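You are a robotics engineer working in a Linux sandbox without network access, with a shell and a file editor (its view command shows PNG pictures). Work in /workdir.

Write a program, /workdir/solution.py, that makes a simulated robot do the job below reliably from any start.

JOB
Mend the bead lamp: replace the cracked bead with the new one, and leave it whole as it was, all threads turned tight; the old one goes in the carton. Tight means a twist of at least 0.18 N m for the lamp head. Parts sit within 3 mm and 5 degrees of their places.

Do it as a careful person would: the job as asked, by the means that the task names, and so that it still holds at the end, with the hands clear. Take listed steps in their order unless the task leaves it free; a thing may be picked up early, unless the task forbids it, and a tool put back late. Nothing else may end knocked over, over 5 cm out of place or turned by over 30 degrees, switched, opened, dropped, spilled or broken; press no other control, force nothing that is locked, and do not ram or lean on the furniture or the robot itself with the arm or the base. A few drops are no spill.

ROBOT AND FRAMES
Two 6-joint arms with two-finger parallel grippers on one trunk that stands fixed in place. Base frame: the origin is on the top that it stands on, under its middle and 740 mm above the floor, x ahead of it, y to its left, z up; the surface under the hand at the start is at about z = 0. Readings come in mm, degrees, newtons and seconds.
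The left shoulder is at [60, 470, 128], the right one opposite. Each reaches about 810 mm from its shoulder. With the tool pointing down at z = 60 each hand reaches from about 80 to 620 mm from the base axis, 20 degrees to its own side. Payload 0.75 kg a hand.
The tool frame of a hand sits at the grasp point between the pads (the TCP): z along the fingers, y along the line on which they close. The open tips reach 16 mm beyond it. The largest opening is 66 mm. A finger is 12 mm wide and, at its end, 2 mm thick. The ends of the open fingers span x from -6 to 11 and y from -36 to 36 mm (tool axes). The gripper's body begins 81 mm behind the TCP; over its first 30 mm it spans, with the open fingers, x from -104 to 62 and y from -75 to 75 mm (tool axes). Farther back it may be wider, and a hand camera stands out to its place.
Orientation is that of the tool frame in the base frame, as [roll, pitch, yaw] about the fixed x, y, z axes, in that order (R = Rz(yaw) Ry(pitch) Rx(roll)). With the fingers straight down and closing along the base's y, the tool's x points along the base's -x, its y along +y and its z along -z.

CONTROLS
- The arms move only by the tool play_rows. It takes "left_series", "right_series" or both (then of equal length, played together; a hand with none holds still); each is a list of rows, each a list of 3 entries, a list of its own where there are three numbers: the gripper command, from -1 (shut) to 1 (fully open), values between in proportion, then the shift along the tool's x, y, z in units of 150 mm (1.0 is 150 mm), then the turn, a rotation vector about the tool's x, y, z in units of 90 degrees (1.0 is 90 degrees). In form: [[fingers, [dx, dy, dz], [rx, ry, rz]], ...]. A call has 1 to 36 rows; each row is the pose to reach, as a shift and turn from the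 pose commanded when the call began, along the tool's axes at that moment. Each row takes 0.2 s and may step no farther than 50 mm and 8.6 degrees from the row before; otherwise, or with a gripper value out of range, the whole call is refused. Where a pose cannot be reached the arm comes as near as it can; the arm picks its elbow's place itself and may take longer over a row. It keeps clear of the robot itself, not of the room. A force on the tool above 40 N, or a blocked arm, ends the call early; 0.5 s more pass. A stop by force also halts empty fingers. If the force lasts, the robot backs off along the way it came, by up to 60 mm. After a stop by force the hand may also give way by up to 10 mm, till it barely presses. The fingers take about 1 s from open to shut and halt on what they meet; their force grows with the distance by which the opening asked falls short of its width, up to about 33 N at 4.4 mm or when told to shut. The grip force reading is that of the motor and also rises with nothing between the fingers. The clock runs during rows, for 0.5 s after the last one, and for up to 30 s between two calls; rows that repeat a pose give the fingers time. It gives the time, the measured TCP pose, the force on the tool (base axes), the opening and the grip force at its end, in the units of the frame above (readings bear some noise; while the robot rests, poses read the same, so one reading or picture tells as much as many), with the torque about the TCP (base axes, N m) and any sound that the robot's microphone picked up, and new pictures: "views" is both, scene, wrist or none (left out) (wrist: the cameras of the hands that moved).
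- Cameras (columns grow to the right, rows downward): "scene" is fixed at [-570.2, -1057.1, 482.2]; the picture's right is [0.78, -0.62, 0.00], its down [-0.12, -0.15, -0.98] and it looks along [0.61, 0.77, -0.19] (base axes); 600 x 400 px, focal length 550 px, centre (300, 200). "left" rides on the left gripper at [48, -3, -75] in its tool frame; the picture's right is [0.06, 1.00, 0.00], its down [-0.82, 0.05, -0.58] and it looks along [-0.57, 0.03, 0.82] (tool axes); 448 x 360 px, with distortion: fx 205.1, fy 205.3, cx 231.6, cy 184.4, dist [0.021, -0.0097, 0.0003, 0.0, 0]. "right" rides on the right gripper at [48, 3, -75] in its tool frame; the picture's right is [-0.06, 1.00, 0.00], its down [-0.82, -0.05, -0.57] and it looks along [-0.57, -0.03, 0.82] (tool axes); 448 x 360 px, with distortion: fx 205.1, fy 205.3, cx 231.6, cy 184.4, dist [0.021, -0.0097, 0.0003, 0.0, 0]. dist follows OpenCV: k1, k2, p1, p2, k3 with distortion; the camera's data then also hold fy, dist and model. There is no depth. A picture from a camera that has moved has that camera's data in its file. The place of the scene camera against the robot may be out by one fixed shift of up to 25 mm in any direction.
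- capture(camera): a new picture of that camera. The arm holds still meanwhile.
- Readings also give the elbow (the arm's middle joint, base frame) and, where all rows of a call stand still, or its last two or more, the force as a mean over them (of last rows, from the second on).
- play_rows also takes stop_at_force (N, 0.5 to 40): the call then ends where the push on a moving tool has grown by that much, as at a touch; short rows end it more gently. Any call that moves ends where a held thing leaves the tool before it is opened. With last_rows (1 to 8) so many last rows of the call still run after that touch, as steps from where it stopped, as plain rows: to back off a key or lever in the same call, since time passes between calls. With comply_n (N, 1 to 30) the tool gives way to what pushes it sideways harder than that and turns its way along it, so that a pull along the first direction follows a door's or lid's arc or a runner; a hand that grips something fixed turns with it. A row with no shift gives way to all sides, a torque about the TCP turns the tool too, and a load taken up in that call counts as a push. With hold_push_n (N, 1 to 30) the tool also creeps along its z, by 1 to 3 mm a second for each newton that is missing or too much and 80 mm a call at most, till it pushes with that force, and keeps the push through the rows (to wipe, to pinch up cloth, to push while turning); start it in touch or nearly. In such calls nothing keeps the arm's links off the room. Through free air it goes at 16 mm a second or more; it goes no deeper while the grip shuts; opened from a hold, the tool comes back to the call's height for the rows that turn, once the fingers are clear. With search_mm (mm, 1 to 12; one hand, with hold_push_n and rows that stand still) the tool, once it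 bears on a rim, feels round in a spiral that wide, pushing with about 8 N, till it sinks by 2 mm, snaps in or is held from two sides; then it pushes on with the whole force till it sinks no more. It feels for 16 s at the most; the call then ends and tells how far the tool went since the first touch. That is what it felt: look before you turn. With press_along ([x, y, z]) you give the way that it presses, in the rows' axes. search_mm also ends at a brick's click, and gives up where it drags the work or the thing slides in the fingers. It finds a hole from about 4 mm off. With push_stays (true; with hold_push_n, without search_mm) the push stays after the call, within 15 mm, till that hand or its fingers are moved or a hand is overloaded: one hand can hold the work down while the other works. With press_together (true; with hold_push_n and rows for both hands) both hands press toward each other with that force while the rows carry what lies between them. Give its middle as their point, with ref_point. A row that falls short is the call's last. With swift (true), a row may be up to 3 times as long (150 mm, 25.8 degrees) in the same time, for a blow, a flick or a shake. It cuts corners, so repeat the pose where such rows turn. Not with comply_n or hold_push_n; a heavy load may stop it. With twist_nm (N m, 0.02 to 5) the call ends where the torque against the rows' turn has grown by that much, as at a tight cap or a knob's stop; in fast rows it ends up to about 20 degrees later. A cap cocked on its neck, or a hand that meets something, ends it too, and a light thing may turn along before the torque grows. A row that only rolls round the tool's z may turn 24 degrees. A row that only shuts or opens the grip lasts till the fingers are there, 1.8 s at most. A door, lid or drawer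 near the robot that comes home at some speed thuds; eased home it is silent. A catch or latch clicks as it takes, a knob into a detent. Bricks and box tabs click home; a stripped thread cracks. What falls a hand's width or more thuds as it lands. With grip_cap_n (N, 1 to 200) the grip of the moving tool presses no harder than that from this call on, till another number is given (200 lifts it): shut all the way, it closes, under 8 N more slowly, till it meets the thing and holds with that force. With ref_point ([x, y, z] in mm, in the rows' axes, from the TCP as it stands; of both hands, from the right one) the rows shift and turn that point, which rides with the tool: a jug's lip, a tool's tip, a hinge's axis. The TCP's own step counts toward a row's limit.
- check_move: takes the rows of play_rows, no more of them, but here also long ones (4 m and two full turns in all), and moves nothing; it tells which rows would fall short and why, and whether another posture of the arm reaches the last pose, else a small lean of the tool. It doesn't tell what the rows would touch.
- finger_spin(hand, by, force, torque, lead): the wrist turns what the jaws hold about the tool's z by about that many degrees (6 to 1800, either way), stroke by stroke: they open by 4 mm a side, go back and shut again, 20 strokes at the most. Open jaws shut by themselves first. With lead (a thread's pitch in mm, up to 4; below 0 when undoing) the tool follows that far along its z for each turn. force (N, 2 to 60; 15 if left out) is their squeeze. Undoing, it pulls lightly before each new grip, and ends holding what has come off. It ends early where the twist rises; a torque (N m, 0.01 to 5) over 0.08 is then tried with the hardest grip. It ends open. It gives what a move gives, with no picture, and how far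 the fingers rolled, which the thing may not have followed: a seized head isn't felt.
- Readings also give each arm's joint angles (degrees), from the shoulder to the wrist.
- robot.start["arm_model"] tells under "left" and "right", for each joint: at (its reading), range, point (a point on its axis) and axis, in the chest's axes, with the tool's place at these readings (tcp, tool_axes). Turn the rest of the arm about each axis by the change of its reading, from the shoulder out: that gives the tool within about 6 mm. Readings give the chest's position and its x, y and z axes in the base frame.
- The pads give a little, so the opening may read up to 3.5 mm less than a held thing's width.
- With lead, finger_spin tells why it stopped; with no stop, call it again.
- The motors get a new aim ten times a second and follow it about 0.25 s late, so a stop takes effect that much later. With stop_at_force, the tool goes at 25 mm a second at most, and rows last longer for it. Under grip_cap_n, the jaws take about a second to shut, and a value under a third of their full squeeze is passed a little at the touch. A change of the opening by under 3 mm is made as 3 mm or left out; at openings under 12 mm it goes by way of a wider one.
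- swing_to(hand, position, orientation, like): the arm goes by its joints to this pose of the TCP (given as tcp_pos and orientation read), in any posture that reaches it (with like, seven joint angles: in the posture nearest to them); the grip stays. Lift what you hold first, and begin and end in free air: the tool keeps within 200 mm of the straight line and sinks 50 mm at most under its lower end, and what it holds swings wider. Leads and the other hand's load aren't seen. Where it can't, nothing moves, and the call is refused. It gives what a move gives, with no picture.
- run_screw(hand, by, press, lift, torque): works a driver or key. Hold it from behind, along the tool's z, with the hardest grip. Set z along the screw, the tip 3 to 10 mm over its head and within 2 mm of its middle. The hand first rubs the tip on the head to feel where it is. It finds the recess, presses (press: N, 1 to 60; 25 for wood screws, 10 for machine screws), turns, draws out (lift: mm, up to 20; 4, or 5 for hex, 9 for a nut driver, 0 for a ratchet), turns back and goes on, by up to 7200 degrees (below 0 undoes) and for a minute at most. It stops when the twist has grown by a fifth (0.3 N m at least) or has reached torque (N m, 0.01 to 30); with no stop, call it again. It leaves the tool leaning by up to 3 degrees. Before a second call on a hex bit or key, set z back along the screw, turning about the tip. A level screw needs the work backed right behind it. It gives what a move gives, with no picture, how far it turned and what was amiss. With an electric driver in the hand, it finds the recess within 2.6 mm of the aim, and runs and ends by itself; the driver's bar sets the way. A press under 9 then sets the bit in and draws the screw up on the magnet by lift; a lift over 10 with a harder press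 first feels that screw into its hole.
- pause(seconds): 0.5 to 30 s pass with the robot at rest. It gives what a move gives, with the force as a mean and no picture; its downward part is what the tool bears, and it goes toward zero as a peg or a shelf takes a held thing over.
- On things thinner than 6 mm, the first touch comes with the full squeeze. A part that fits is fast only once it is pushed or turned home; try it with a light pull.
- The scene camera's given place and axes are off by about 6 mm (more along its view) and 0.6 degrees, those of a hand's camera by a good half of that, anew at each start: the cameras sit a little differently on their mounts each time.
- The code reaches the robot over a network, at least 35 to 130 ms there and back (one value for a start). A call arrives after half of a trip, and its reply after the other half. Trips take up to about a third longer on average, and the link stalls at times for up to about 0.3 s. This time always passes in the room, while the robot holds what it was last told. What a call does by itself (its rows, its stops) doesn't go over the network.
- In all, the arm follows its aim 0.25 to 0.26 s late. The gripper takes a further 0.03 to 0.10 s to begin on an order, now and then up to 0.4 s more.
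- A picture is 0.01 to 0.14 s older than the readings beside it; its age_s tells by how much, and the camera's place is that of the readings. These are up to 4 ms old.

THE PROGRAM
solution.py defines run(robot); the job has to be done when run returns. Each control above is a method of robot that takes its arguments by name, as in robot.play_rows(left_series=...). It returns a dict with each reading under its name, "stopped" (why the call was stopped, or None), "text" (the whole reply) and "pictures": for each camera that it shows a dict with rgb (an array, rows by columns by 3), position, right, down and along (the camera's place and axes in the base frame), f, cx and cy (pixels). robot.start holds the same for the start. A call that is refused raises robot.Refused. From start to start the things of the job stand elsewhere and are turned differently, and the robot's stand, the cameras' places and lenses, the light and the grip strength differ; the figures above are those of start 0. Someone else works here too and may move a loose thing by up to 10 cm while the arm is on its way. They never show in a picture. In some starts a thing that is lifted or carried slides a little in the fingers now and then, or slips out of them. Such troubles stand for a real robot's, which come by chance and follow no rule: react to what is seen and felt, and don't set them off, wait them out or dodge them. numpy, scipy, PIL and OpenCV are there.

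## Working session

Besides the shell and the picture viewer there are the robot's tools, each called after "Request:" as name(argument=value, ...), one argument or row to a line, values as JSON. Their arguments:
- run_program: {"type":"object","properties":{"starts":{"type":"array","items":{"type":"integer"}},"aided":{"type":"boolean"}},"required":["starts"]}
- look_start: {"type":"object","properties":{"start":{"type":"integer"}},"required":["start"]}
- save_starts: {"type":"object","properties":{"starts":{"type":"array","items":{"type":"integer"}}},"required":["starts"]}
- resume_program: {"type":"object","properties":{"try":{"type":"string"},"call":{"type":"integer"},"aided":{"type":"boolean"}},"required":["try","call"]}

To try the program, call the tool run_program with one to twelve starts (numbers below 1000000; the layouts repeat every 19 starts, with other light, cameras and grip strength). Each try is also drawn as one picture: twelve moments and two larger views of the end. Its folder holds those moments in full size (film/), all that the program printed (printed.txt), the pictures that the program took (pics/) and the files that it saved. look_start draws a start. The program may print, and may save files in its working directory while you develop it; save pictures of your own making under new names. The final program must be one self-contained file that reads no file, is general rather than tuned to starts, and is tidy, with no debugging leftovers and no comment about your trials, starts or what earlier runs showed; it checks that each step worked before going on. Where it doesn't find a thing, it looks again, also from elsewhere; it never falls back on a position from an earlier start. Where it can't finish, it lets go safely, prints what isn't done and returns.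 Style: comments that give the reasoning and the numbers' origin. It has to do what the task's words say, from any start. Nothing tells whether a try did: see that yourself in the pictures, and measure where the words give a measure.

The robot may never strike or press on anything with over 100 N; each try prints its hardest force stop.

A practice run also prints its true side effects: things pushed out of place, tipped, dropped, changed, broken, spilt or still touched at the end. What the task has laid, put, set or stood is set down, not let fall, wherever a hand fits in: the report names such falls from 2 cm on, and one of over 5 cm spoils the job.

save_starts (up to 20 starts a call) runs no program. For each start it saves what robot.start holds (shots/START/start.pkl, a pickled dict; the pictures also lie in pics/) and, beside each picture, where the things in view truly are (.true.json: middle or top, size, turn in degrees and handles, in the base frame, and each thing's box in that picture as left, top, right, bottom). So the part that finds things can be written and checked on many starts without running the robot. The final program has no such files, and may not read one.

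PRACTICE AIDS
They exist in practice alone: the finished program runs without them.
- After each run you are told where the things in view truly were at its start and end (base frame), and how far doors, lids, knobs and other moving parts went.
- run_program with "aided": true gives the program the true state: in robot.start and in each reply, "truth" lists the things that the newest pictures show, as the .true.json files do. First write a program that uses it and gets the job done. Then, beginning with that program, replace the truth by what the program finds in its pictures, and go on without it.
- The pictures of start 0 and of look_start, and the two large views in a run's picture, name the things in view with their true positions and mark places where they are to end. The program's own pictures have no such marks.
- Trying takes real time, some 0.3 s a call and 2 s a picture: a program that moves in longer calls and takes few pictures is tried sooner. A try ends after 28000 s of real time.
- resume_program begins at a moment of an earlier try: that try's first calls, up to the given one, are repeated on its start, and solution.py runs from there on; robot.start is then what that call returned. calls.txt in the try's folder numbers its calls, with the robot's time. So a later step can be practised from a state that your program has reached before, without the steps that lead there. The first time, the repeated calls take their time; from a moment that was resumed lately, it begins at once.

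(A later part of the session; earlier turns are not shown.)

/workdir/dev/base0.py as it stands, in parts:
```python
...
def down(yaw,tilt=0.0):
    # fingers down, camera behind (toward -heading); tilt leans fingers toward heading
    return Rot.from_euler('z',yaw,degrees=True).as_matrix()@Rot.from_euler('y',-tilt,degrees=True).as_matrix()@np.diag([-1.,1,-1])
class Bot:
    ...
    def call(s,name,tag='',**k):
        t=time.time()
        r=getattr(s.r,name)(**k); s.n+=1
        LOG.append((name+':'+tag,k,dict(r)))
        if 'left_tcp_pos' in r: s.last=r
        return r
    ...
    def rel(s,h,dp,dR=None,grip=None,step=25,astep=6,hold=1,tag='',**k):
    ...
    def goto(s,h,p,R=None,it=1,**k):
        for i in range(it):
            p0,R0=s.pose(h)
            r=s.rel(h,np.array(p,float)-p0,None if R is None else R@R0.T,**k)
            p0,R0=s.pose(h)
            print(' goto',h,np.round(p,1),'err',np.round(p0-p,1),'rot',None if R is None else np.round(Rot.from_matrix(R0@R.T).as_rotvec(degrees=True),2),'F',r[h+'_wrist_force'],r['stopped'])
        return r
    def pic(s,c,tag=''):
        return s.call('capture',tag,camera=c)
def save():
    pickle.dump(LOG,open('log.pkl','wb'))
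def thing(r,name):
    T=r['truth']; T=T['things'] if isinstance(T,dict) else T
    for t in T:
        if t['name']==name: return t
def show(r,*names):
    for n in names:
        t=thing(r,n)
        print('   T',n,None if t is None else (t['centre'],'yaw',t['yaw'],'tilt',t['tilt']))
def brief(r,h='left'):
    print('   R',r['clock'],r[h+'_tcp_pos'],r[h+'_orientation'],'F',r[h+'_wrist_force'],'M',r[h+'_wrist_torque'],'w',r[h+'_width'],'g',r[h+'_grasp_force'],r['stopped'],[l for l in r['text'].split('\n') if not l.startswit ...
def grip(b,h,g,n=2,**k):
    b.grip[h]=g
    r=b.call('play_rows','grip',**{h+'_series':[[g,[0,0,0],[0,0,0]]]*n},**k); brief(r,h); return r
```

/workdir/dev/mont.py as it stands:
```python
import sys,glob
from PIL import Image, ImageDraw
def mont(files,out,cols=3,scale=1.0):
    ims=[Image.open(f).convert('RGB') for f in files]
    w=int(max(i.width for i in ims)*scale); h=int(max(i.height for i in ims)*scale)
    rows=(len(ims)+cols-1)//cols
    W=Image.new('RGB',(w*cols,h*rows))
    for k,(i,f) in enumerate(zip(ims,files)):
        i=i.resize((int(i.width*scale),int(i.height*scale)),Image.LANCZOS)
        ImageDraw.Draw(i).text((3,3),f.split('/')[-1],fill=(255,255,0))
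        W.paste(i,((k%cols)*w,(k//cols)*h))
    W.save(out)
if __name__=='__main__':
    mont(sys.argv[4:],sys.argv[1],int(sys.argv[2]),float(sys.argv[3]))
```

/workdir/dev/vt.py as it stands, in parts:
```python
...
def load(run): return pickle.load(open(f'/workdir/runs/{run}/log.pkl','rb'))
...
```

View /workdir/viz/m.png

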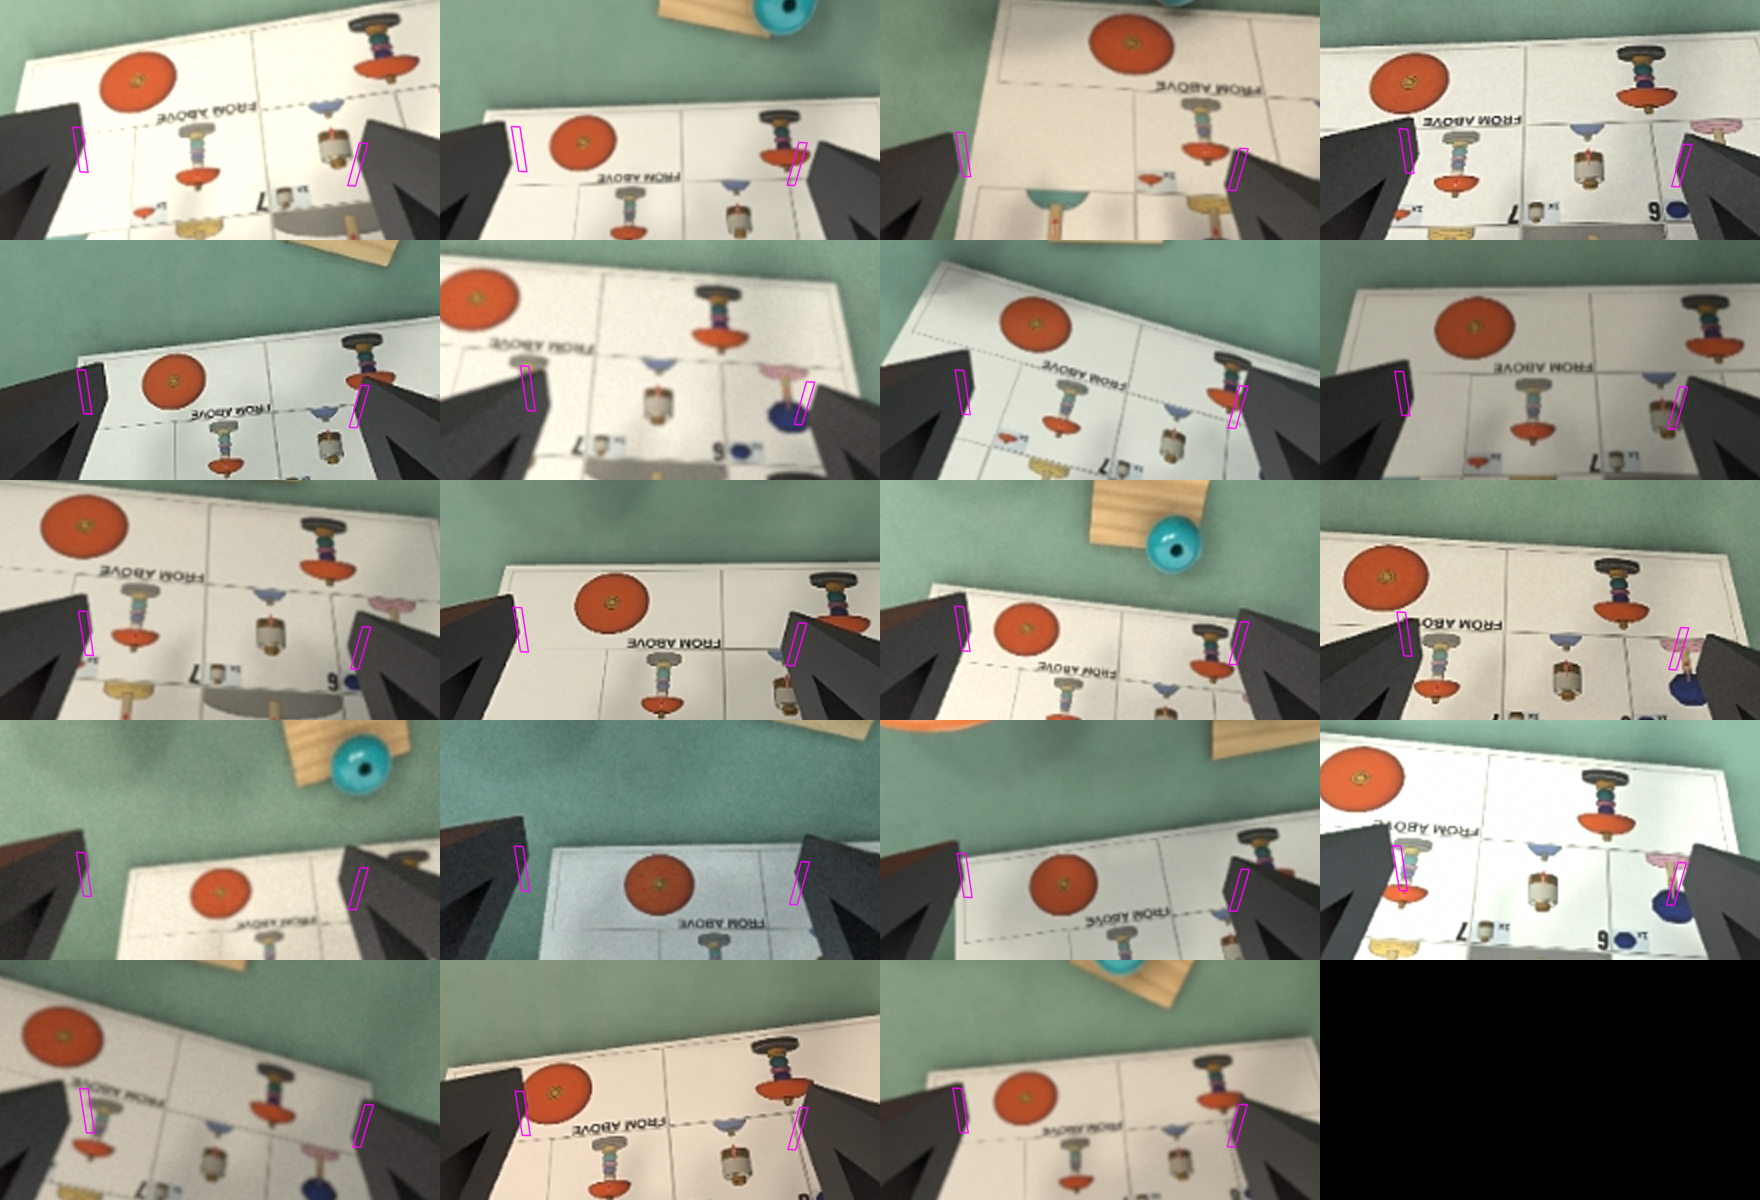

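```bash
cd /workdir; cat >> dev/base0.py <<'EOF'
def rv(v): return Rot.from_rotvec(v).as_matrix()
def fk(am,q):
    R=np.eye(3); t=np.zeros(3); A=[];P=[]
    for k,i in enumerate((0,1,3,4,5,6)):
        a=np.array(am['axis'][i]); a=a/np.linalg.norm(a); p=np.array(am['point'][i])+[0,0,128]
        A.append(R@a); P.append(R@p+t)
        Q=rv(a*np.radians(q[k]-am['at'][i])); t=t+R@(p-Q@p); R=R@Q
    return np.array(A),np.array(P),R@np.array(am['tool_axes']).T,R@(np.array(am['tcp'])+[0,0,128])+t
def ik(am,p,R,q):
    q=np.array(q,float)
    for it in range(60):
        A,P,R0,p0=fk(am,q)
        e=np.r_[p-p0,200*Rot.from_matrix(R@R0.T).as_rotvec()]
        if np.abs(e).max()<0.01: break
        J=np.c_[np.cross(A,p0-P),200*A].T
        d=np.degrees(np.linalg.solve(J.T@J+25*np.eye(6),J.T@e)); q+=d*min(1,15/np.abs(d).max())
    return q
AM=pickle.load(open('/workdir/shots/0/start.pkl','rb'))['arm_model']['left']
DQ=np.array([-0.49,-0.35,0.43,1.84,-0.34,-2.23]); OFF=np.array([0,3.5,0.])
def qs(b): return np.delete(b.last['left_joint angles'],2)
def tgoto(b,p,R,**k):
    q=ik(AM,np.array(p,float)-R@OFF,R,qs(b))-DQ
    _,_,R1,p1=fk(AM,q)
    return b.goto('left',p1,R1,**k)
def tpose(b):
    _,_,R,p=fk(AM,qs(b)+DQ); return p+R@OFF,R
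EOF
cat > dev/e4.py <<'EOF'
def run(robot):
    b=Bot(robot)
    try:
        b.call('pause',seconds=0.5)
        L=np.array([182,175.]); S=np.array([60,470.])
        head=np.degrees(np.arctan2(*(L-S)[::-1])); u=(L-S)/np.linalg.norm(L-S)
        tgoto(b,[*L,240],down(head),it=1)
        tgoto(b,[*L,190],down(head),it=3); b.pic('left'); b.pic('right')
        r=grip(b,'left',-1); b.pic('left'); show(r,'lamp head','blue spindle','lamp foot')
        for i in range(8):
            r=b.call('finger_spin',hand='left',by=-300,force=33,lead=-1.5); brief(r); show(r,'lamp head','blue spindle','lamp foot')
            if r['left_width']<42: break
        b.pic('right'); b.pic('left')
        r=b.rel('left',(0,0,25),grip=-1,stop_at_force=12); brief(r); show(r,'lamp head','blue spindle','lamp foot')
        b.pic('right')
        if r['stopped']: return
        r=b.rel('left',(0,0,25))
        for a in (0,60,120,160,80,0,-60,-120,-160,-80,0):
            r=tgoto(b,[*L,260],down(head+a)); p,R=tpose(b); t=thing(r,'lamp head')
            print(a,qs(b),np.round(t['centre']-p,1),np.round(R.T@(t['centre']-p),1),t['tilt'])
    finally: save()
EOF
cat dev/base0.py dev/e4.py > solution.py
```

```text
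(no output)
```

Request:
resume_program(
  try="runs/003_start0",
  call=35,
  aided=true,
)

```text
start 0: the program ran to its end; ended at 333 s after 33 calls; force stops 0; side effects: lamp head is still touched; picture: runs/005_start0/film.png
truly, at the start (base frame, mm): lamp foot middle [182.0, 175.0, 85.0], turned -80.0 degrees; yellow drum middle [182.0, 175.0, 45.0], turned -80.0 degrees; bead middle [217.0, 417.0, 31.0], turned 26.0 degrees; pink disc middle [182.0, 175.0, 115.0], turned -80.0 degrees; blue spindle middle [182.0, 175.0, 141.0], turned -80.0 degrees; dome shade middle [182.0, 175.0, 208.0], turned -80.0 degrees; cracked bead middle [182.0, 175.0, 83.0], turned -80.0 degrees; scrap tray top [256.0, -40.0, 4.0], turned -108.0 degrees; leaflet middle [472.0, 408.0, 133.0], turned -80.0 degrees; scarf middle [307.0, -371.0, 25.0], its own corners [[291.0, -389.0, 6.0], [272.0, -489.0, 36.0], [252.0, -434.0, 53.0], [410.0, -254.0, 1.0]], 25% lying open; small board middle [238.0, 436.0, 4.0], turned -85.0 degrees
truly, at the end (base frame, mm): lamp foot middle [181.0, 176.0, 85.0], turned -79.0 degrees; yellow drum middle [181.0, 176.0, 45.0], turned -79.0 degrees; bead middle [217.0, 417.0, 31.0], turned 26.0 degrees; pink disc middle [181.0, 176.0, 115.0], turned -79.0 degrees; blue spindle middle [181.0, 176.0, 141.0], turned -79.0 degrees; dome shade middle [176.0, 786.0, 36.0], turned 59.0 degrees; lamp head middle [178.0, 175.0, 252.0], turned 101.0 degrees; cracked bead middle [181.0, 176.0, 83.0], turned -79.0 degrees; scrap tray top [256.0, -40.0, 4.0], turned -108.0 degrees; carton middle [256.0, -40.0, 14.0], turned -108.0 degrees; small board middle [238.0, 436.0, 4.0], turned -85.0 degrees; leaflet middle [472.0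, 408.0, 133.0], turned -80.0 degrees; scarf middle [307.0, -371.0, 25.0], its own corners [[291.0, -389.0, 6.0], [272.0, -489.0, 36.0], [252.0, -434.0, 53.0], [410.0, -254.0, 1.0]], 25% lying open
d: -300.0', 'strokes: 3']
   T lamp head ([181.0, 176.0, 191.0], 'yaw', 150.0, 'tilt', 0)
   T blue spindle ([181.0, 176.0, 141.0], 'yaw', -79.0, 'tilt', 0)
   T lamp foot ([181.0, 176.0, 85.0], 'yaw', -79.0, 'tilt', 0)
   R 299.2 [183.8, 175.8, 224.9] [176.5, 1.0, 163.7] F [-1.0, 1.6, -4.1] M [-0.11, -0.02, 0.0] w 38.9 g 32.9 None []
   T lamp head ([181.0, 176.0, 212.0], 'yaw', 150.0, 'tilt', 0)
   T blue spindle ([181.0, 176.0, 141.0], 'yaw', -79.0, 'tilt', 0)
   T lamp foot ([181.0, 176.0, 85.0], 'yaw', -79.0, 'tilt', 0)
 goto left [182.5 174.1 260.4] err [ 0.9 -1.8 -4. ] rot [0.69 0.25 0.22] F [-0.1, -0.5, -2.3] None
0 [68.7 -6.3 91.8 -1.9 95.5  3. ] [ -2.5  -1.3 -12.4] [-0.4 -2.9 12.4] 2
 goto left [185.3 172.  260.4] err [-1.  -0.4 -1.3] rot [ 0.15  0.19 -0.96] F [-0.5, -0.3, -4.2] None
60 [68.4 -6.3 91.4 -1.7 95.4 61.6] [ -0.5  -3.4 -11.4] [-0.1 -3.4 11.4] 2
 goto left [188.5 173.4 260.4] err [ 0.  -0.2  0.5] rot [-0.16 -0.07  0.31] F [0.0, 0.3, -3.0] None
120 [ 67.7  -6.6  91.3  -1.7  95.4 122.2] [  3.3  -2.  -11.6] [-0.4 -3.8 11.6] 2
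 goto left [189.2 175.7 260.4] err [ 1.4 -0.7  1.7] rot [-0.3  -0.27  0.11] F [2.2, -3.7, -0.1] None
160 [ 67.4  -6.8  91.3  -2.   95.4 161.6] [  3.8   0.7 -11.8] [-0.6 -3.7 11.8] 2
 goto left [186.5 172.1 260.4] err [-0.3  1.8  2. ] rot [-0.31  0.    0.52] F [0.9, -3.3, 0.3] None
80 [68.  -6.9 91.3 -1.7 95.5 82.7] [  1.3  -3.5 -12.3] [-0.4 -3.7 12.3] 2
 goto left [182.5 174.1 260.4] err [ 0.2 -0.3  0.8] rot [ 0.05 -0.04  0.12] F [1.5, -2.8, 0.6] None
0 [68.7 -6.9 91.6 -1.9 95.6  2.9] [ -3.1  -1.3 -11.8] [-0.  -3.4 11.8] 2
 goto left [183.  177.6 260.4] err [-0.8 -1.8 -2.5] rot [ 0.26  0.15 -0.28] F [0.8, -5.6, 0.9] None
-60 [ 68.6  -7.2  92.5  -1.9  95.3 -57.6] [ -2.2   1.7 -11.7] [-0.1 -2.7 11.7] 2
 goto left [186.2 179.  260.4] err [-0.7 -0.1 -1.1] rot [ 0.12  0.08 -0.06] F [1.3, -4.1, -0.6] None
-120 [  67.8   -7.6   92.7   -1.9   95.3 -118.1] [  0.5   3.8 -11.9] [ 0.  -3.8 11.9] 2
 goto left [188.3 177.9 260.4] err [-0.3  2.2  0.7] rot [-0.18 -0.04  0.03] F [-0.4, -0.9, -1.8] None
-160 [  67.3   -7.8   92.5   -1.8   95.3 -158.5] [  2.3   2.8 -12.1] [-0.6 -3.6 12.1] 2
 goto left [183.9 178.5 260.4] err [1.4 0.7 1.9] rot [-0.18 -0.19 -0.19] F [0.0, 0.2, -1.5] None
-80 [ 67.9  -7.8  92.4  -2.   95.5 -78.1] [ -1.5   2.2 -11.6] [-0.1 -2.7 11.6] 1
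 goto left [182.5 174.1 260.4] err [-0.9  2.2  3.9] rot [-0.62 -0.23  0.02] F [1.2, 1.3, -1.3] None
0 [68.7 -7.8 92.  -1.9 95.5  2.9] [ -3.   -2.1 -11.7] [-0.6 -3.6 11.7] 2
```

```bash
cd /workdir; head -42 runs/005_start0/printed.txt | grep -v "spindle\|foot" | cut -c1-330;  python3 dev/mont.py viz/m.png 3 1.3 $(ls runs/005_start0/pics/*.png | tail -n 6)
```

```text
 goto left [182.5 174.1 240.4] err [ 0.4 -1.1  3.8] rot [-0.68 -0.36  0.04] F [0.7, -0.1, 2.9] None
 goto left [182.5 174.  190.4] err [-0.6 -0.4 -0.1] rot [0.19 0.12 0.15] F [0.2, -0.3, 2.8] None
 goto left [182.5 174.  190.4] err [-0.6 -0.2 -0.8] rot [0.19 0.12 0.15] F [0.5, 0.3, 2.1] None
 goto left [182.5 174.  190.4] err [ 0.1 -0.1 -1.2] rot [ 0.27 -0.06 -0.35] F [0.3, 0.3, 1.0] None
   R 55.4 [185.5, 174.5, 188.5] [177.7, -0.2, 113.8] F [1.3, 0.7, 3.3] M [-0.05, -0.06, -0.05] w 38.9 g 32.6 None []
   T lamp head ([182.0, 175.0, 186.0], 'yaw', -80.0, 'tilt', 0)
   R 79.0 [185.1, 176.9, 189.3] [-180.0, 2.3, -127.7] F [-1.0, 0.2, -1.0] M [-0.11, -0.06, -0.03] w 58.9 g 0.1 None ['fingers rolled: -300.0', 'strokes: 3']
   T lamp head ([181.0, 176.0, 187.0], 'yaw', -140.0, 'tilt', 0)
   R 111.9 [184.3, 176.1, 191.4] [177.7, 1.2, 171.1] F [-0.4, -0.6, -0.6] M [0.09, 0.08, 0.0] w 59.8 g 0.0 None ['fingers rolled: -300.0', 'strokes: 3']
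   T lamp head ([181.0, 176.0, 189.0], 'yaw', 159.0, 'tilt', 0)
   R 146.2 [184.4, 176.2, 191.6] [177.7, -1.5, 109.8] F [0.7, -0.9, 0.4] M [0.09, 0.04, 0.02] w 59.8 g 0.0 None ['fingers rolled: -300.0', 'strokes: 4']
   T lamp head ([181.0, 176.0, 190.0], 'yaw', 97.0, 'tilt', 0)
   R 171.1 [184.1, 175.3, 192.9] [179.6, 2.7, -131.4] F [-0.5, -1.6, 1.0] M [0.11, 0.08, 0.03] w 58.9 g 0.1 None ['fingers rolled: -300.0', 'strokes: 3']
   T lamp head ([181.0, 176.0, 191.0], 'yaw', 38.0, 'tilt', 0)
   R 204.3 [184.9, 175.6, 196.5] [177.5, 1.1, 167.5] F [0.5, -1.0, 0.6] M [0.09, 0.03, 0.05] w 59.8 g 0.0 None ['fingers rolled: -300.0', 'strokes: 3']
   T lamp head ([181.0, 176.0, 191.0], 'yaw', -26.0, 'tilt', 0)
   R 238.7 [185.0, 174.3, 199.0] [177.7, -1.5, 105.7] F [0.1, -0.9, 1.7] M [0.11, 0.03, 0.02] w 59.8 g 0.1 None ['fingers rolled: -300.0', 'strokes: 4']
   T lamp head ([181.0, 176.0, 191.0], 'yaw', -89.0, 'tilt', 0)
   R 263.8 [184.6, 175.9, 198.6] [179.7, 2.9, -135.4] F [-0.6, -0.1, -1.0] M [-0.09, -0.06, 0.01] w 59.8 g 0.1 None ['fingers rolled: -300.0', 'strokes: 3']
   T lamp head ([181.0, 176.0, 191.0], 'yaw', -148.0, 'tilt', 0)
   R 297.4 [184.0, 175.4, 202.9] [177.0, 1.3, 163.5] F [0.4, -0.5, 2.0] M [0.1, 0.04, 0.03] w 58.8 g 0.1 None ['fingers rolled: -300.0', 'strokes: 3']
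   T lamp head ([181.0, 176.0, 191.0], 'yaw', 150.0, 'tilt', 0)
   R 299.2 [183.8, 175.8, 224.9] [176.5, 1.0, 163.7] F [-1.0, 1.6, -4.1] M [-0.11, -0.02, 0.0] w 38.9 g 32.9 None []
   T lamp head ([181.0, 176.0, 212.0], 'yaw', 150.0, 'tilt', 0)
```

View /workdir/viz/m.png

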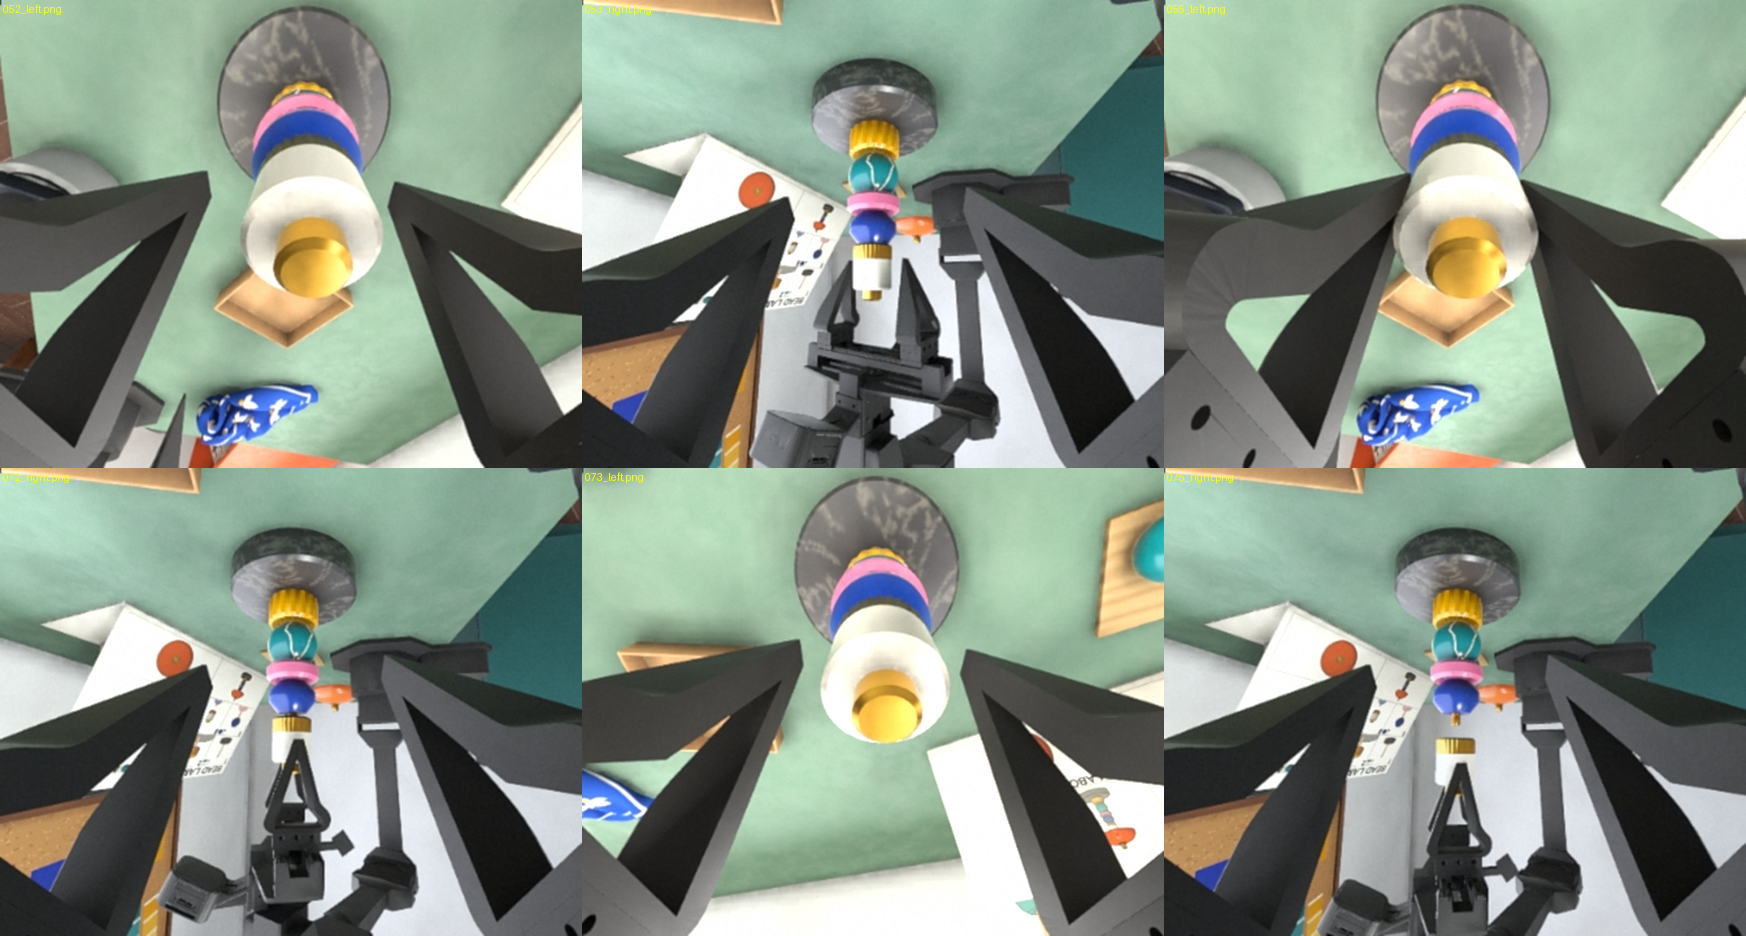

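```bash
cd /workdir; tail -3 runs/005_start0/calls.txt; sed -i 's/OFF=np.array(\[0,3.5,0.\])/OFF=np.zeros(3)/' dev/base0.py; cat >> dev/base0.py <<'EOF'
def roll(b,deg,step=24,dz=0,tag='roll',**k):
    n=int(np.ceil(abs(deg)/step))
    rows=[[b.grip['left'],[0,0,dz*i/n/150],[0,0,deg*i/n/90]] for i in range(1,n+1)]
    return b.call('play_rows',tag,left_series=rows,**k)
EOF
cat > dev/e5.py <<'EOF'
def run(robot):
    b=Bot(robot); b.grip['left']=-1
    try:
        b.call('pause',seconds=0.5)
        L=np.array([181,176.]); S=np.array([60,470.])
        head=np.degrees(np.arctan2(*(L-S)[::-1])); u=(L-S)/np.linalg.norm(L-S)
        b.pic('left')
        tgoto(b,[*(L+u*35),250],down(head)); b.pic('left')
        tgoto(b,[*L,230],down(head+160))
        r=tgoto(b,[*L,216],down(head+160),it=2); show(r,'lamp head')
        r=b.call('play_rows',left_series=[[-1,[0,0,0],[0,0,0]]]*3,hold_push_n=5); brief(r); show(r,'lamp head','lamp foot')
        r=b.call('play_rows',left_series=[[-1,[0,0,0],[0,0,0]]]*10,hold_push_n=5); brief(r); show(r,'lamp head','lamp foot')
        b.pic('right')
        for k in range(5):
            r=roll(b,320,step=12 if k<2 else 9,dz=1.3,twist_nm=0.12); brief(r); show(r,'lamp head','lamp foot')
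            if r['stopped']: break
            grip(b,'left',0.9,1); roll(b,-320); r=grip(b,'left',-1,1); show(r,'lamp head','lamp foot')
        for k in range(12):
            r=roll(b,2); brief(r); show(r,'lamp head','lamp foot')
            if abs(r['left_wrist_torque'][2])>0.6: break
        grip(b,'left',1,1); r=b.call('pause',seconds=1); brief(r); show(r,'lamp head','lamp foot')
    finally: save()
EOF
cat dev/base0.py dev/e5.py > solution.py
```

```text
66 325.7 s play_rows
67 329.2 s play_rows
68 332.8 s play_rows
```

Request:
resume_program(
  try="runs/005_start0",
  call=68,
  aided=true,
)

```text
start 0: the program ran to its end; ended at 402 s after 37 calls; force stops 0; side effects: none; picture: runs/006_start0/film.png
truly, at the start (base frame, mm): lamp foot middle [182.0, 175.0, 85.0], turned -80.0 degrees; yellow drum middle [182.0, 175.0, 45.0], turned -80.0 degrees; bead middle [217.0, 417.0, 31.0], turned 26.0 degrees; pink disc middle [182.0, 175.0, 115.0], turned -80.0 degrees; blue spindle middle [182.0, 175.0, 141.0], turned -80.0 degrees; dome shade middle [182.0, 175.0, 208.0], turned -80.0 degrees; cracked bead middle [182.0, 175.0, 83.0], turned -80.0 degrees; scrap tray top [256.0, -40.0, 4.0], turned -108.0 degrees; leaflet middle [472.0, 408.0, 133.0], turned -80.0 degrees; scarf middle [307.0, -371.0, 25.0], its own corners [[291.0, -389.0, 6.0], [272.0, -489.0, 36.0], [252.0, -434.0, 53.0], [410.0, -254.0, 1.0]], 25% lying open; small board middle [238.0, 436.0, 4.0], turned -85.0 degrees
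truly, at the end (base frame, mm): lamp foot middle [182.0, 178.0, 85.0], turned -78.0 degrees; yellow drum middle [182.0, 178.0, 45.0], turned -78.0 degrees; bead middle [217.0, 417.0, 31.0], turned 26.0 degrees; pink disc middle [182.0, 178.0, 115.0], turned -78.0 degrees; blue spindle middle [182.0, 178.0, 141.0], turned -78.0 degrees; dome shade middle [176.0, 786.0, 36.0], turned 59.0 degrees; lamp head middle [182.0, 178.0, 186.0], turned -122.0 degrees; cracked bead middle [182.0, 178.0, 83.0], turned -78.0 degrees; scrap tray top [256.0, -40.0, 4.0], turned -108.0 degrees; carton middle [256.0, -40.0, 14.0], turned -108.0 degrees; small board middle [238.0, 436.0, 4.0], turned -85.0 degrees; leaflet middle [472.0, 408.0, 133.0], turned -80.0 degrees; scarf middle [307.0, -371.0, 25.0], its own corners [[291.0, -389.0, 6.0], [272.0, -489.0, 36.0], [252.0, -434.0, 53.0], [410.0, -254.0, 1.0]], 25% lying open
44.1] F [1.5, 0.0, 2.1] M [-0.15, 0.33, 0.16] w 38.9 g 33.0 None []
   T lamp head ([182.0, 178.0, 186.0], 'yaw', -107.0, 'tilt', 0)
   T lamp foot ([182.0, 178.0, 85.0], 'yaw', -78.0, 'tilt', 0)
   R 394.0 [184.7, 178.6, 198.7] [179.1, 1.6, 141.9] F [0.7, 1.5, 1.6] M [-0.15, 0.38, 0.19] w 38.9 g 32.9 None []
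   T lamp head ([182.0, 178.0, 186.0], 'yaw', -110.0, 'tilt', 0)
   T lamp foot ([182.0, 178.0, 85.0], 'yaw', -78.0, 'tilt', 0)
   R 394.8 [184.7, 178.6, 198.7] [179.0, 1.6, 140.2] F [1.5, 1.1, 1.9] M [-0.12, 0.36, 0.19] w 38.9 g 32.6 None []
   T lamp head ([182.0, 178.0, 186.0], 'yaw', -111.0, 'tilt', 0)
   T lamp foot ([182.0, 178.0, 85.0], 'yaw', -78.0, 'tilt', 0)
   R 395.5 [184.7, 178.7, 198.7] [179.0, 1.6, 138.1] F [0.0, -0.8, 3.3] M [0.04, 0.21, 0.22] w 38.9 g 33.3 None []
   T lamp head ([182.0, 178.0, 186.0], 'yaw', -113.0, 'tilt', 0)
   T lamp foot ([182.0, 178.0, 85.0], 'yaw', -78.0, 'tilt', 0)
   R 396.3 [184.7, 178.7, 198.7] [179.0, 1.5, 136.6] F [1.3, -1.3, 0.9] M [-0.25, 0.47, 0.25] w 38.9 g 32.8 None []
   T lamp head ([182.0, 178.0, 186.0], 'yaw', -115.0, 'tilt', 0)
   T lamp foot ([182.0, 178.0, 85.0], 'yaw', -78.0, 'tilt', 0)
   R 397.0 [184.7, 178.7, 198.7] [178.9, 1.5, 134.6] F [-0.4, 0.7, 0.2] M [-0.34, 0.41, 0.28] w 38.9 g 33.1 None []
   T lamp head ([182.0, 178.0, 186.0], 'yaw', -117.0, 'tilt', 0)
   T lamp foot ([182.0, 178.0, 85.0], 'yaw', -78.0, 'tilt', 0)
   R 397.8 [184.8, 178.7, 198.5] [178.9, 1.5, 132.8] F [1.4, -2.1, 2.4] M [-0.23, 0.44, 0.35] w 38.9 g 32.8 None []
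   T lamp head ([182.0, 178.0, 186.0], 'yaw', -119.0, 'tilt', 0)
   T lamp foot ([182.0, 178.0, 85.0], 'yaw', -78.0, 'tilt', 0)
   R 398.5 [184.8, 178.7, 198.6] [178.8, 1.4, 130.7] F [-0.2, 1.1, -0.3] M [-0.41, 0.16, 0.35] w 38.9 g 33.0 None []
   T lamp head ([182.0, 178.0, 186.0], 'yaw', -121.0, 'tilt', 0)
   T lamp foot ([182.0, 178.0, 85.0], 'yaw', -78.0, 'tilt', 0)
   R 399.3 [184.8, 178.6, 198.6] [178.8, 1.4, 129.3] F [0.7, 0.8, 0.5] M [-0.23, 0.44, 0.4] w 38.9 g 32.5 None []
   T lamp head ([182.0, 178.0, 186.0], 'yaw', -122.0, 'tilt', 0)
   T lamp foot ([182.0, 178.0, 85.0], 'yaw', -78.0, 'tilt', 0)
   R 400.4 [185.0, 178.6, 198.5] [178.7, 1.4, 126.9] F [0.4, -1.1, 0.5] M [0.1, 0.03, 0.02] w 65.8 g 0.0 None []
   R 402.0 [184.9, 178.6, 198.5] [178.7, 1.4, 126.9] F [-0.3, -0.7, 0.0] M [0.09, 0.01, 0.02] w 65.8 g 0.1 None []
   T lamp head ([182.0, 178.0, 186.0], 'yaw', -122.0, 'tilt', 0)
   T lamp foot ([182.0, 178.0, 85.0], 'yaw', -78.0, 'tilt', 0)
```

```bash
cd /workdir; head -62 runs/006_start0/printed.txt | cut -c1-300;  python3 dev/mont.py viz/m.png 3 1.3 $(ls runs/006_start0/pics/*.png | tail -n 3)
```

```text
 goto left [197.8 144.1 250.2] err [-1.9  2.2  1. ] rot [-0.01  0.05  0.15] F [-1.9, 3.8, -1.8] None
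 goto left [184.8 176.5 230.4] err [ 3.5 -6.5 -6.5] rot [ 0.97  0.34 -0.1 ] F [1.8, -5.1, 0.5] None
 goto left [184.8 176.4 216.4] err [0.5 0.7 0.6] rot [ 0.29 -0.01 -0.02] F [1.3, -4.0, 0.6] None
 goto left [184.8 176.4 216.4] err [ 0.2  0.2 -0.6] rot [-0.21  0.05 -0.02] F [2.7, -4.8, -0.1] None
   T lamp head ([182.0, 176.0, 204.0], 'yaw', -99.0, 'tilt', 2)
   R 344.3 [184.6, 176.7, 210.5] [-178.3, 0.5, -86.0] F [1.2, -4.0, -0.1] M [0.12, 0.02, -0.03] w 38.9 g 32.7 None []
   T lamp head ([181.0, 177.0, 198.0], 'yaw', -99.0, 'tilt', 2)
   T lamp foot ([181.0, 176.0, 85.0], 'yaw', -79.0, 'tilt', 0)
   R 346.9 [184.4, 176.4, 202.9] [-178.3, -0.4, -86.0] F [2.1, -5.2, 3.4] M [0.14, 0.41, 0.02] w 38.9 g 32.1 None []
   T lamp head ([181.0, 176.0, 191.0], 'yaw', -99.0, 'tilt', 0)
   T lamp foot ([181.0, 176.0, 85.0], 'yaw', -79.0, 'tilt', 0)
   R 352.9 [184.7, 177.3, 201.4] [-178.9, -1.5, -45.3] F [1.9, -2.2, -3.6] M [-0.31, 0.41, 0.01] w 38.9 g 32.4 None []
   T lamp head ([181.0, 177.0, 189.0], 'yaw', -58.0, 'tilt', 0)
   T lamp foot ([181.0, 177.0, 85.0], 'yaw', -78.0, 'tilt', 0)
   R 354.0 [184.7, 177.4, 201.3] [-178.8, -1.5, -45.6] F [0.7, -2.5, 1.5] M [0.04, 0.04, 0.0] w 62.8 g 0.0 None []
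   R 359.0 [184.7, 177.3, 201.1] [-178.0, -0.4, -86.1] F [2.8, -3.4, 2.6] M [0.12, 0.2, 0.03] w 38.9 g 33.3 None []
   T lamp head ([181.0, 177.0, 189.0], 'yaw', -58.0, 'tilt', 0)
   T lamp foot ([181.0, 177.0, 85.0], 'yaw', -78.0, 'tilt', 0)
   R 365.8 [184.7, 177.4, 199.9] [-179.0, -1.5, -45.2] F [3.6, -2.2, 0.2] M [-0.31, 0.38, 0.02] w 38.9 g 32.9 None []
   T lamp head ([181.0, 177.0, 188.0], 'yaw', -18.0, 'tilt', 0)
   T lamp foot ([181.0, 177.0, 85.0], 'yaw', -78.0, 'tilt', 0)
   R 367.1 [184.7, 177.5, 199.8] [-179.0, -1.5, -45.5] F [1.3, -2.0, 1.8] M [0.02, 0.05, 0.04] w 62.8 g 0.1 None []
   R 371.6 [184.6, 178.3, 200.0] [-178.1, -0.3, -86.0] F [1.5, -1.1, -0.1] M [0.03, 0.22, 0.0] w 38.9 g 33.0 None []
   T lamp head ([181.0, 177.0, 188.0], 'yaw', -18.0, 'tilt', 0)
   T lamp foot ([181.0, 177.0, 85.0], 'yaw', -78.0, 'tilt', 0)
   R 379.4 [184.4, 178.9, 199.0] [-178.8, -1.3, -45.3] F [1.0, 1.6, -0.4] M [-0.21, 0.48, 0.09] w 38.9 g 33.3 None []
   T lamp head ([181.0, 178.0, 187.0], 'yaw', 22.0, 'tilt', 0)
   T lamp foot ([182.0, 178.0, 85.0], 'yaw', -78.0, 'tilt', 0)
   R 380.5 [184.5, 178.9, 199.1] [-178.7, -1.3, -45.6] F [-0.2, 0.9, -0.5] M [0.0, 0.03, 0.01] w 62.8 g 0.0 None []
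   R 385.6 [184.8, 178.6, 199.2] [-178.0, -0.3, -86.0] F [1.4, -0.9, 0.2] M [0.05, 0.29, -0.03] w 38.9 g 32.7 None []
   T lamp head ([182.0, 178.0, 187.0], 'yaw', 22.0, 'tilt', 0)
   T lamp foot ([182.0, 178.0, 85.0], 'yaw', -78.0, 'tilt', 0)
   R 390.1 [184.7, 178.6, 198.7] [179.2, 1.8, 150.3] F [-1.5, -0.5, 1.2] M [0.09, -0.19, -0.09] w 38.9 g 32.7 stopped in row 15 (left hand): the torque grew by the amount asked; the commanded pose is now the measured one ['stopped in row 15 (left hand): the torque grew by the amount asked; the comma
   T lamp head ([182.0, 178.0, 186.0], 'yaw', -101.0, 'tilt', 0)
   T lamp foot ([182.0, 178.0, 85.0], 'yaw', -78.0, 'tilt', 0)
   R 390.9 [184.7, 178.6, 198.7] [179.2, 1.8, 149.7] F [0.1, -0.1, 2.0] M [0.07, 0.12, 0.15] w 38.9 g 32.6 None []
   T lamp head ([182.0, 178.0, 186.0], 'yaw', -102.0, 'tilt', 0)
   T lamp foot ([182.0, 178.0, 85.0], 'yaw', -78.0, 'tilt', 0)
   R 391.6 [184.7, 178.6, 198.7] [179.2, 1.7, 147.5] F [-0.5, 2.0, 0.4] M [-0.18, -0.06, 0.1] w 38.9 g 33.4 None []
   T lamp head ([182.0, 178.0, 186.0], 'yaw', -104.0, 'tilt', 0)
   T lamp foot ([182.0, 178.0, 85.0], 'yaw', -78.0, 'tilt', 0)
   R 392.4 [184.7, 178.6, 198.7] [179.1, 1.7, 145.8] F [1.5, 0.6, 2.1] M [-0.17, 0.33, 0.15] w 38.9 g 33.5 None []
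   T lamp head ([182.0, 178.0, 186.0], 'yaw', -106.0, 'tilt', 0)
   T lamp foot ([182.0, 178.0, 85.0], 'yaw', -78.0, 'tilt', 0)
   R 393.1 [184.7, 178.6, 198.7] [179.1, 1.7, 144.1] F [1.5, 0.0, 2.1] M [-0.15, 0.33, 0.16] w 38.9 g 33.0 None []
   T lamp head ([182.0, 178.0, 186.0], 'yaw', -107.0, 'tilt', 0)
   T lamp foot ([182.0, 178.0, 85.0], 'yaw', -78.0, 'tilt', 0)
   R 394.0 [184.7, 178.6, 198.7] [179.1, 1.6, 141.9] F [0.7, 1.5, 1.6] M [-0.15, 0.38, 0.19] w 38.9 g 32.9 None []
   T lamp head ([182.0, 178.0, 186.0], 'yaw', -110.0, 'tilt', 0)
   T lamp foot ([182.0, 178.0, 85.0], 'yaw', -78.0, 'tilt', 0)
   R 394.8 [184.7, 178.6, 198.7] [179.0, 1.6, 140.2] F [1.5, 1.1, 1.9] M [-0.12, 0.36, 0.19] w 38.9 g 32.6 None []
   T lamp head ([182.0, 178.0, 186.0], 'yaw', -111.0, 'tilt', 0)
   T lamp foot ([182.0, 178.0, 85.0], 'yaw', -78.0, 'tilt', 0)
   R 395.5 [184.7, 178.7, 198.7] [179.0, 1.6, 138.1] F [0.0, -0.8, 3.3] M [0.04, 0.21, 0.22] w 38.9 g 33.3 None []
   T lamp head ([182.0, 178.0, 186.0], 'yaw', -113.0, 'tilt', 0)
   T lamp foot ([182.0, 178.0, 85.0], 'yaw', -78.0, 'tilt', 0)
   R 396.3 [184.7, 178.7, 198.7] [179.0, 1.5, 136.6] F [1.3, -1.3, 0.9] M [-0.25, 0.47, 0.25] w 38.9 g 32.8 None []
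   T lamp head ([182.0, 178.0, 186.0], 'yaw', -115.0, 'tilt', 0)
   T lamp foot ([182.0, 178.0, 85.0], 'yaw', -78.0, 'tilt', 0)
   R 397.0 [184.7, 178.7, 198.7] [178.9, 1.5, 134.6] F [-0.4, 0.7, 0.2] M [-0.34, 0.41, 0.28] w 38.9 g 33.1 None []
   T lamp head ([182.0, 178.0, 186.0], 'yaw', -117.0, 'tilt', 0)
   T lamp foot ([182.0, 178.0, 85.0], 'yaw', -78.0, 'tilt', 0)
```

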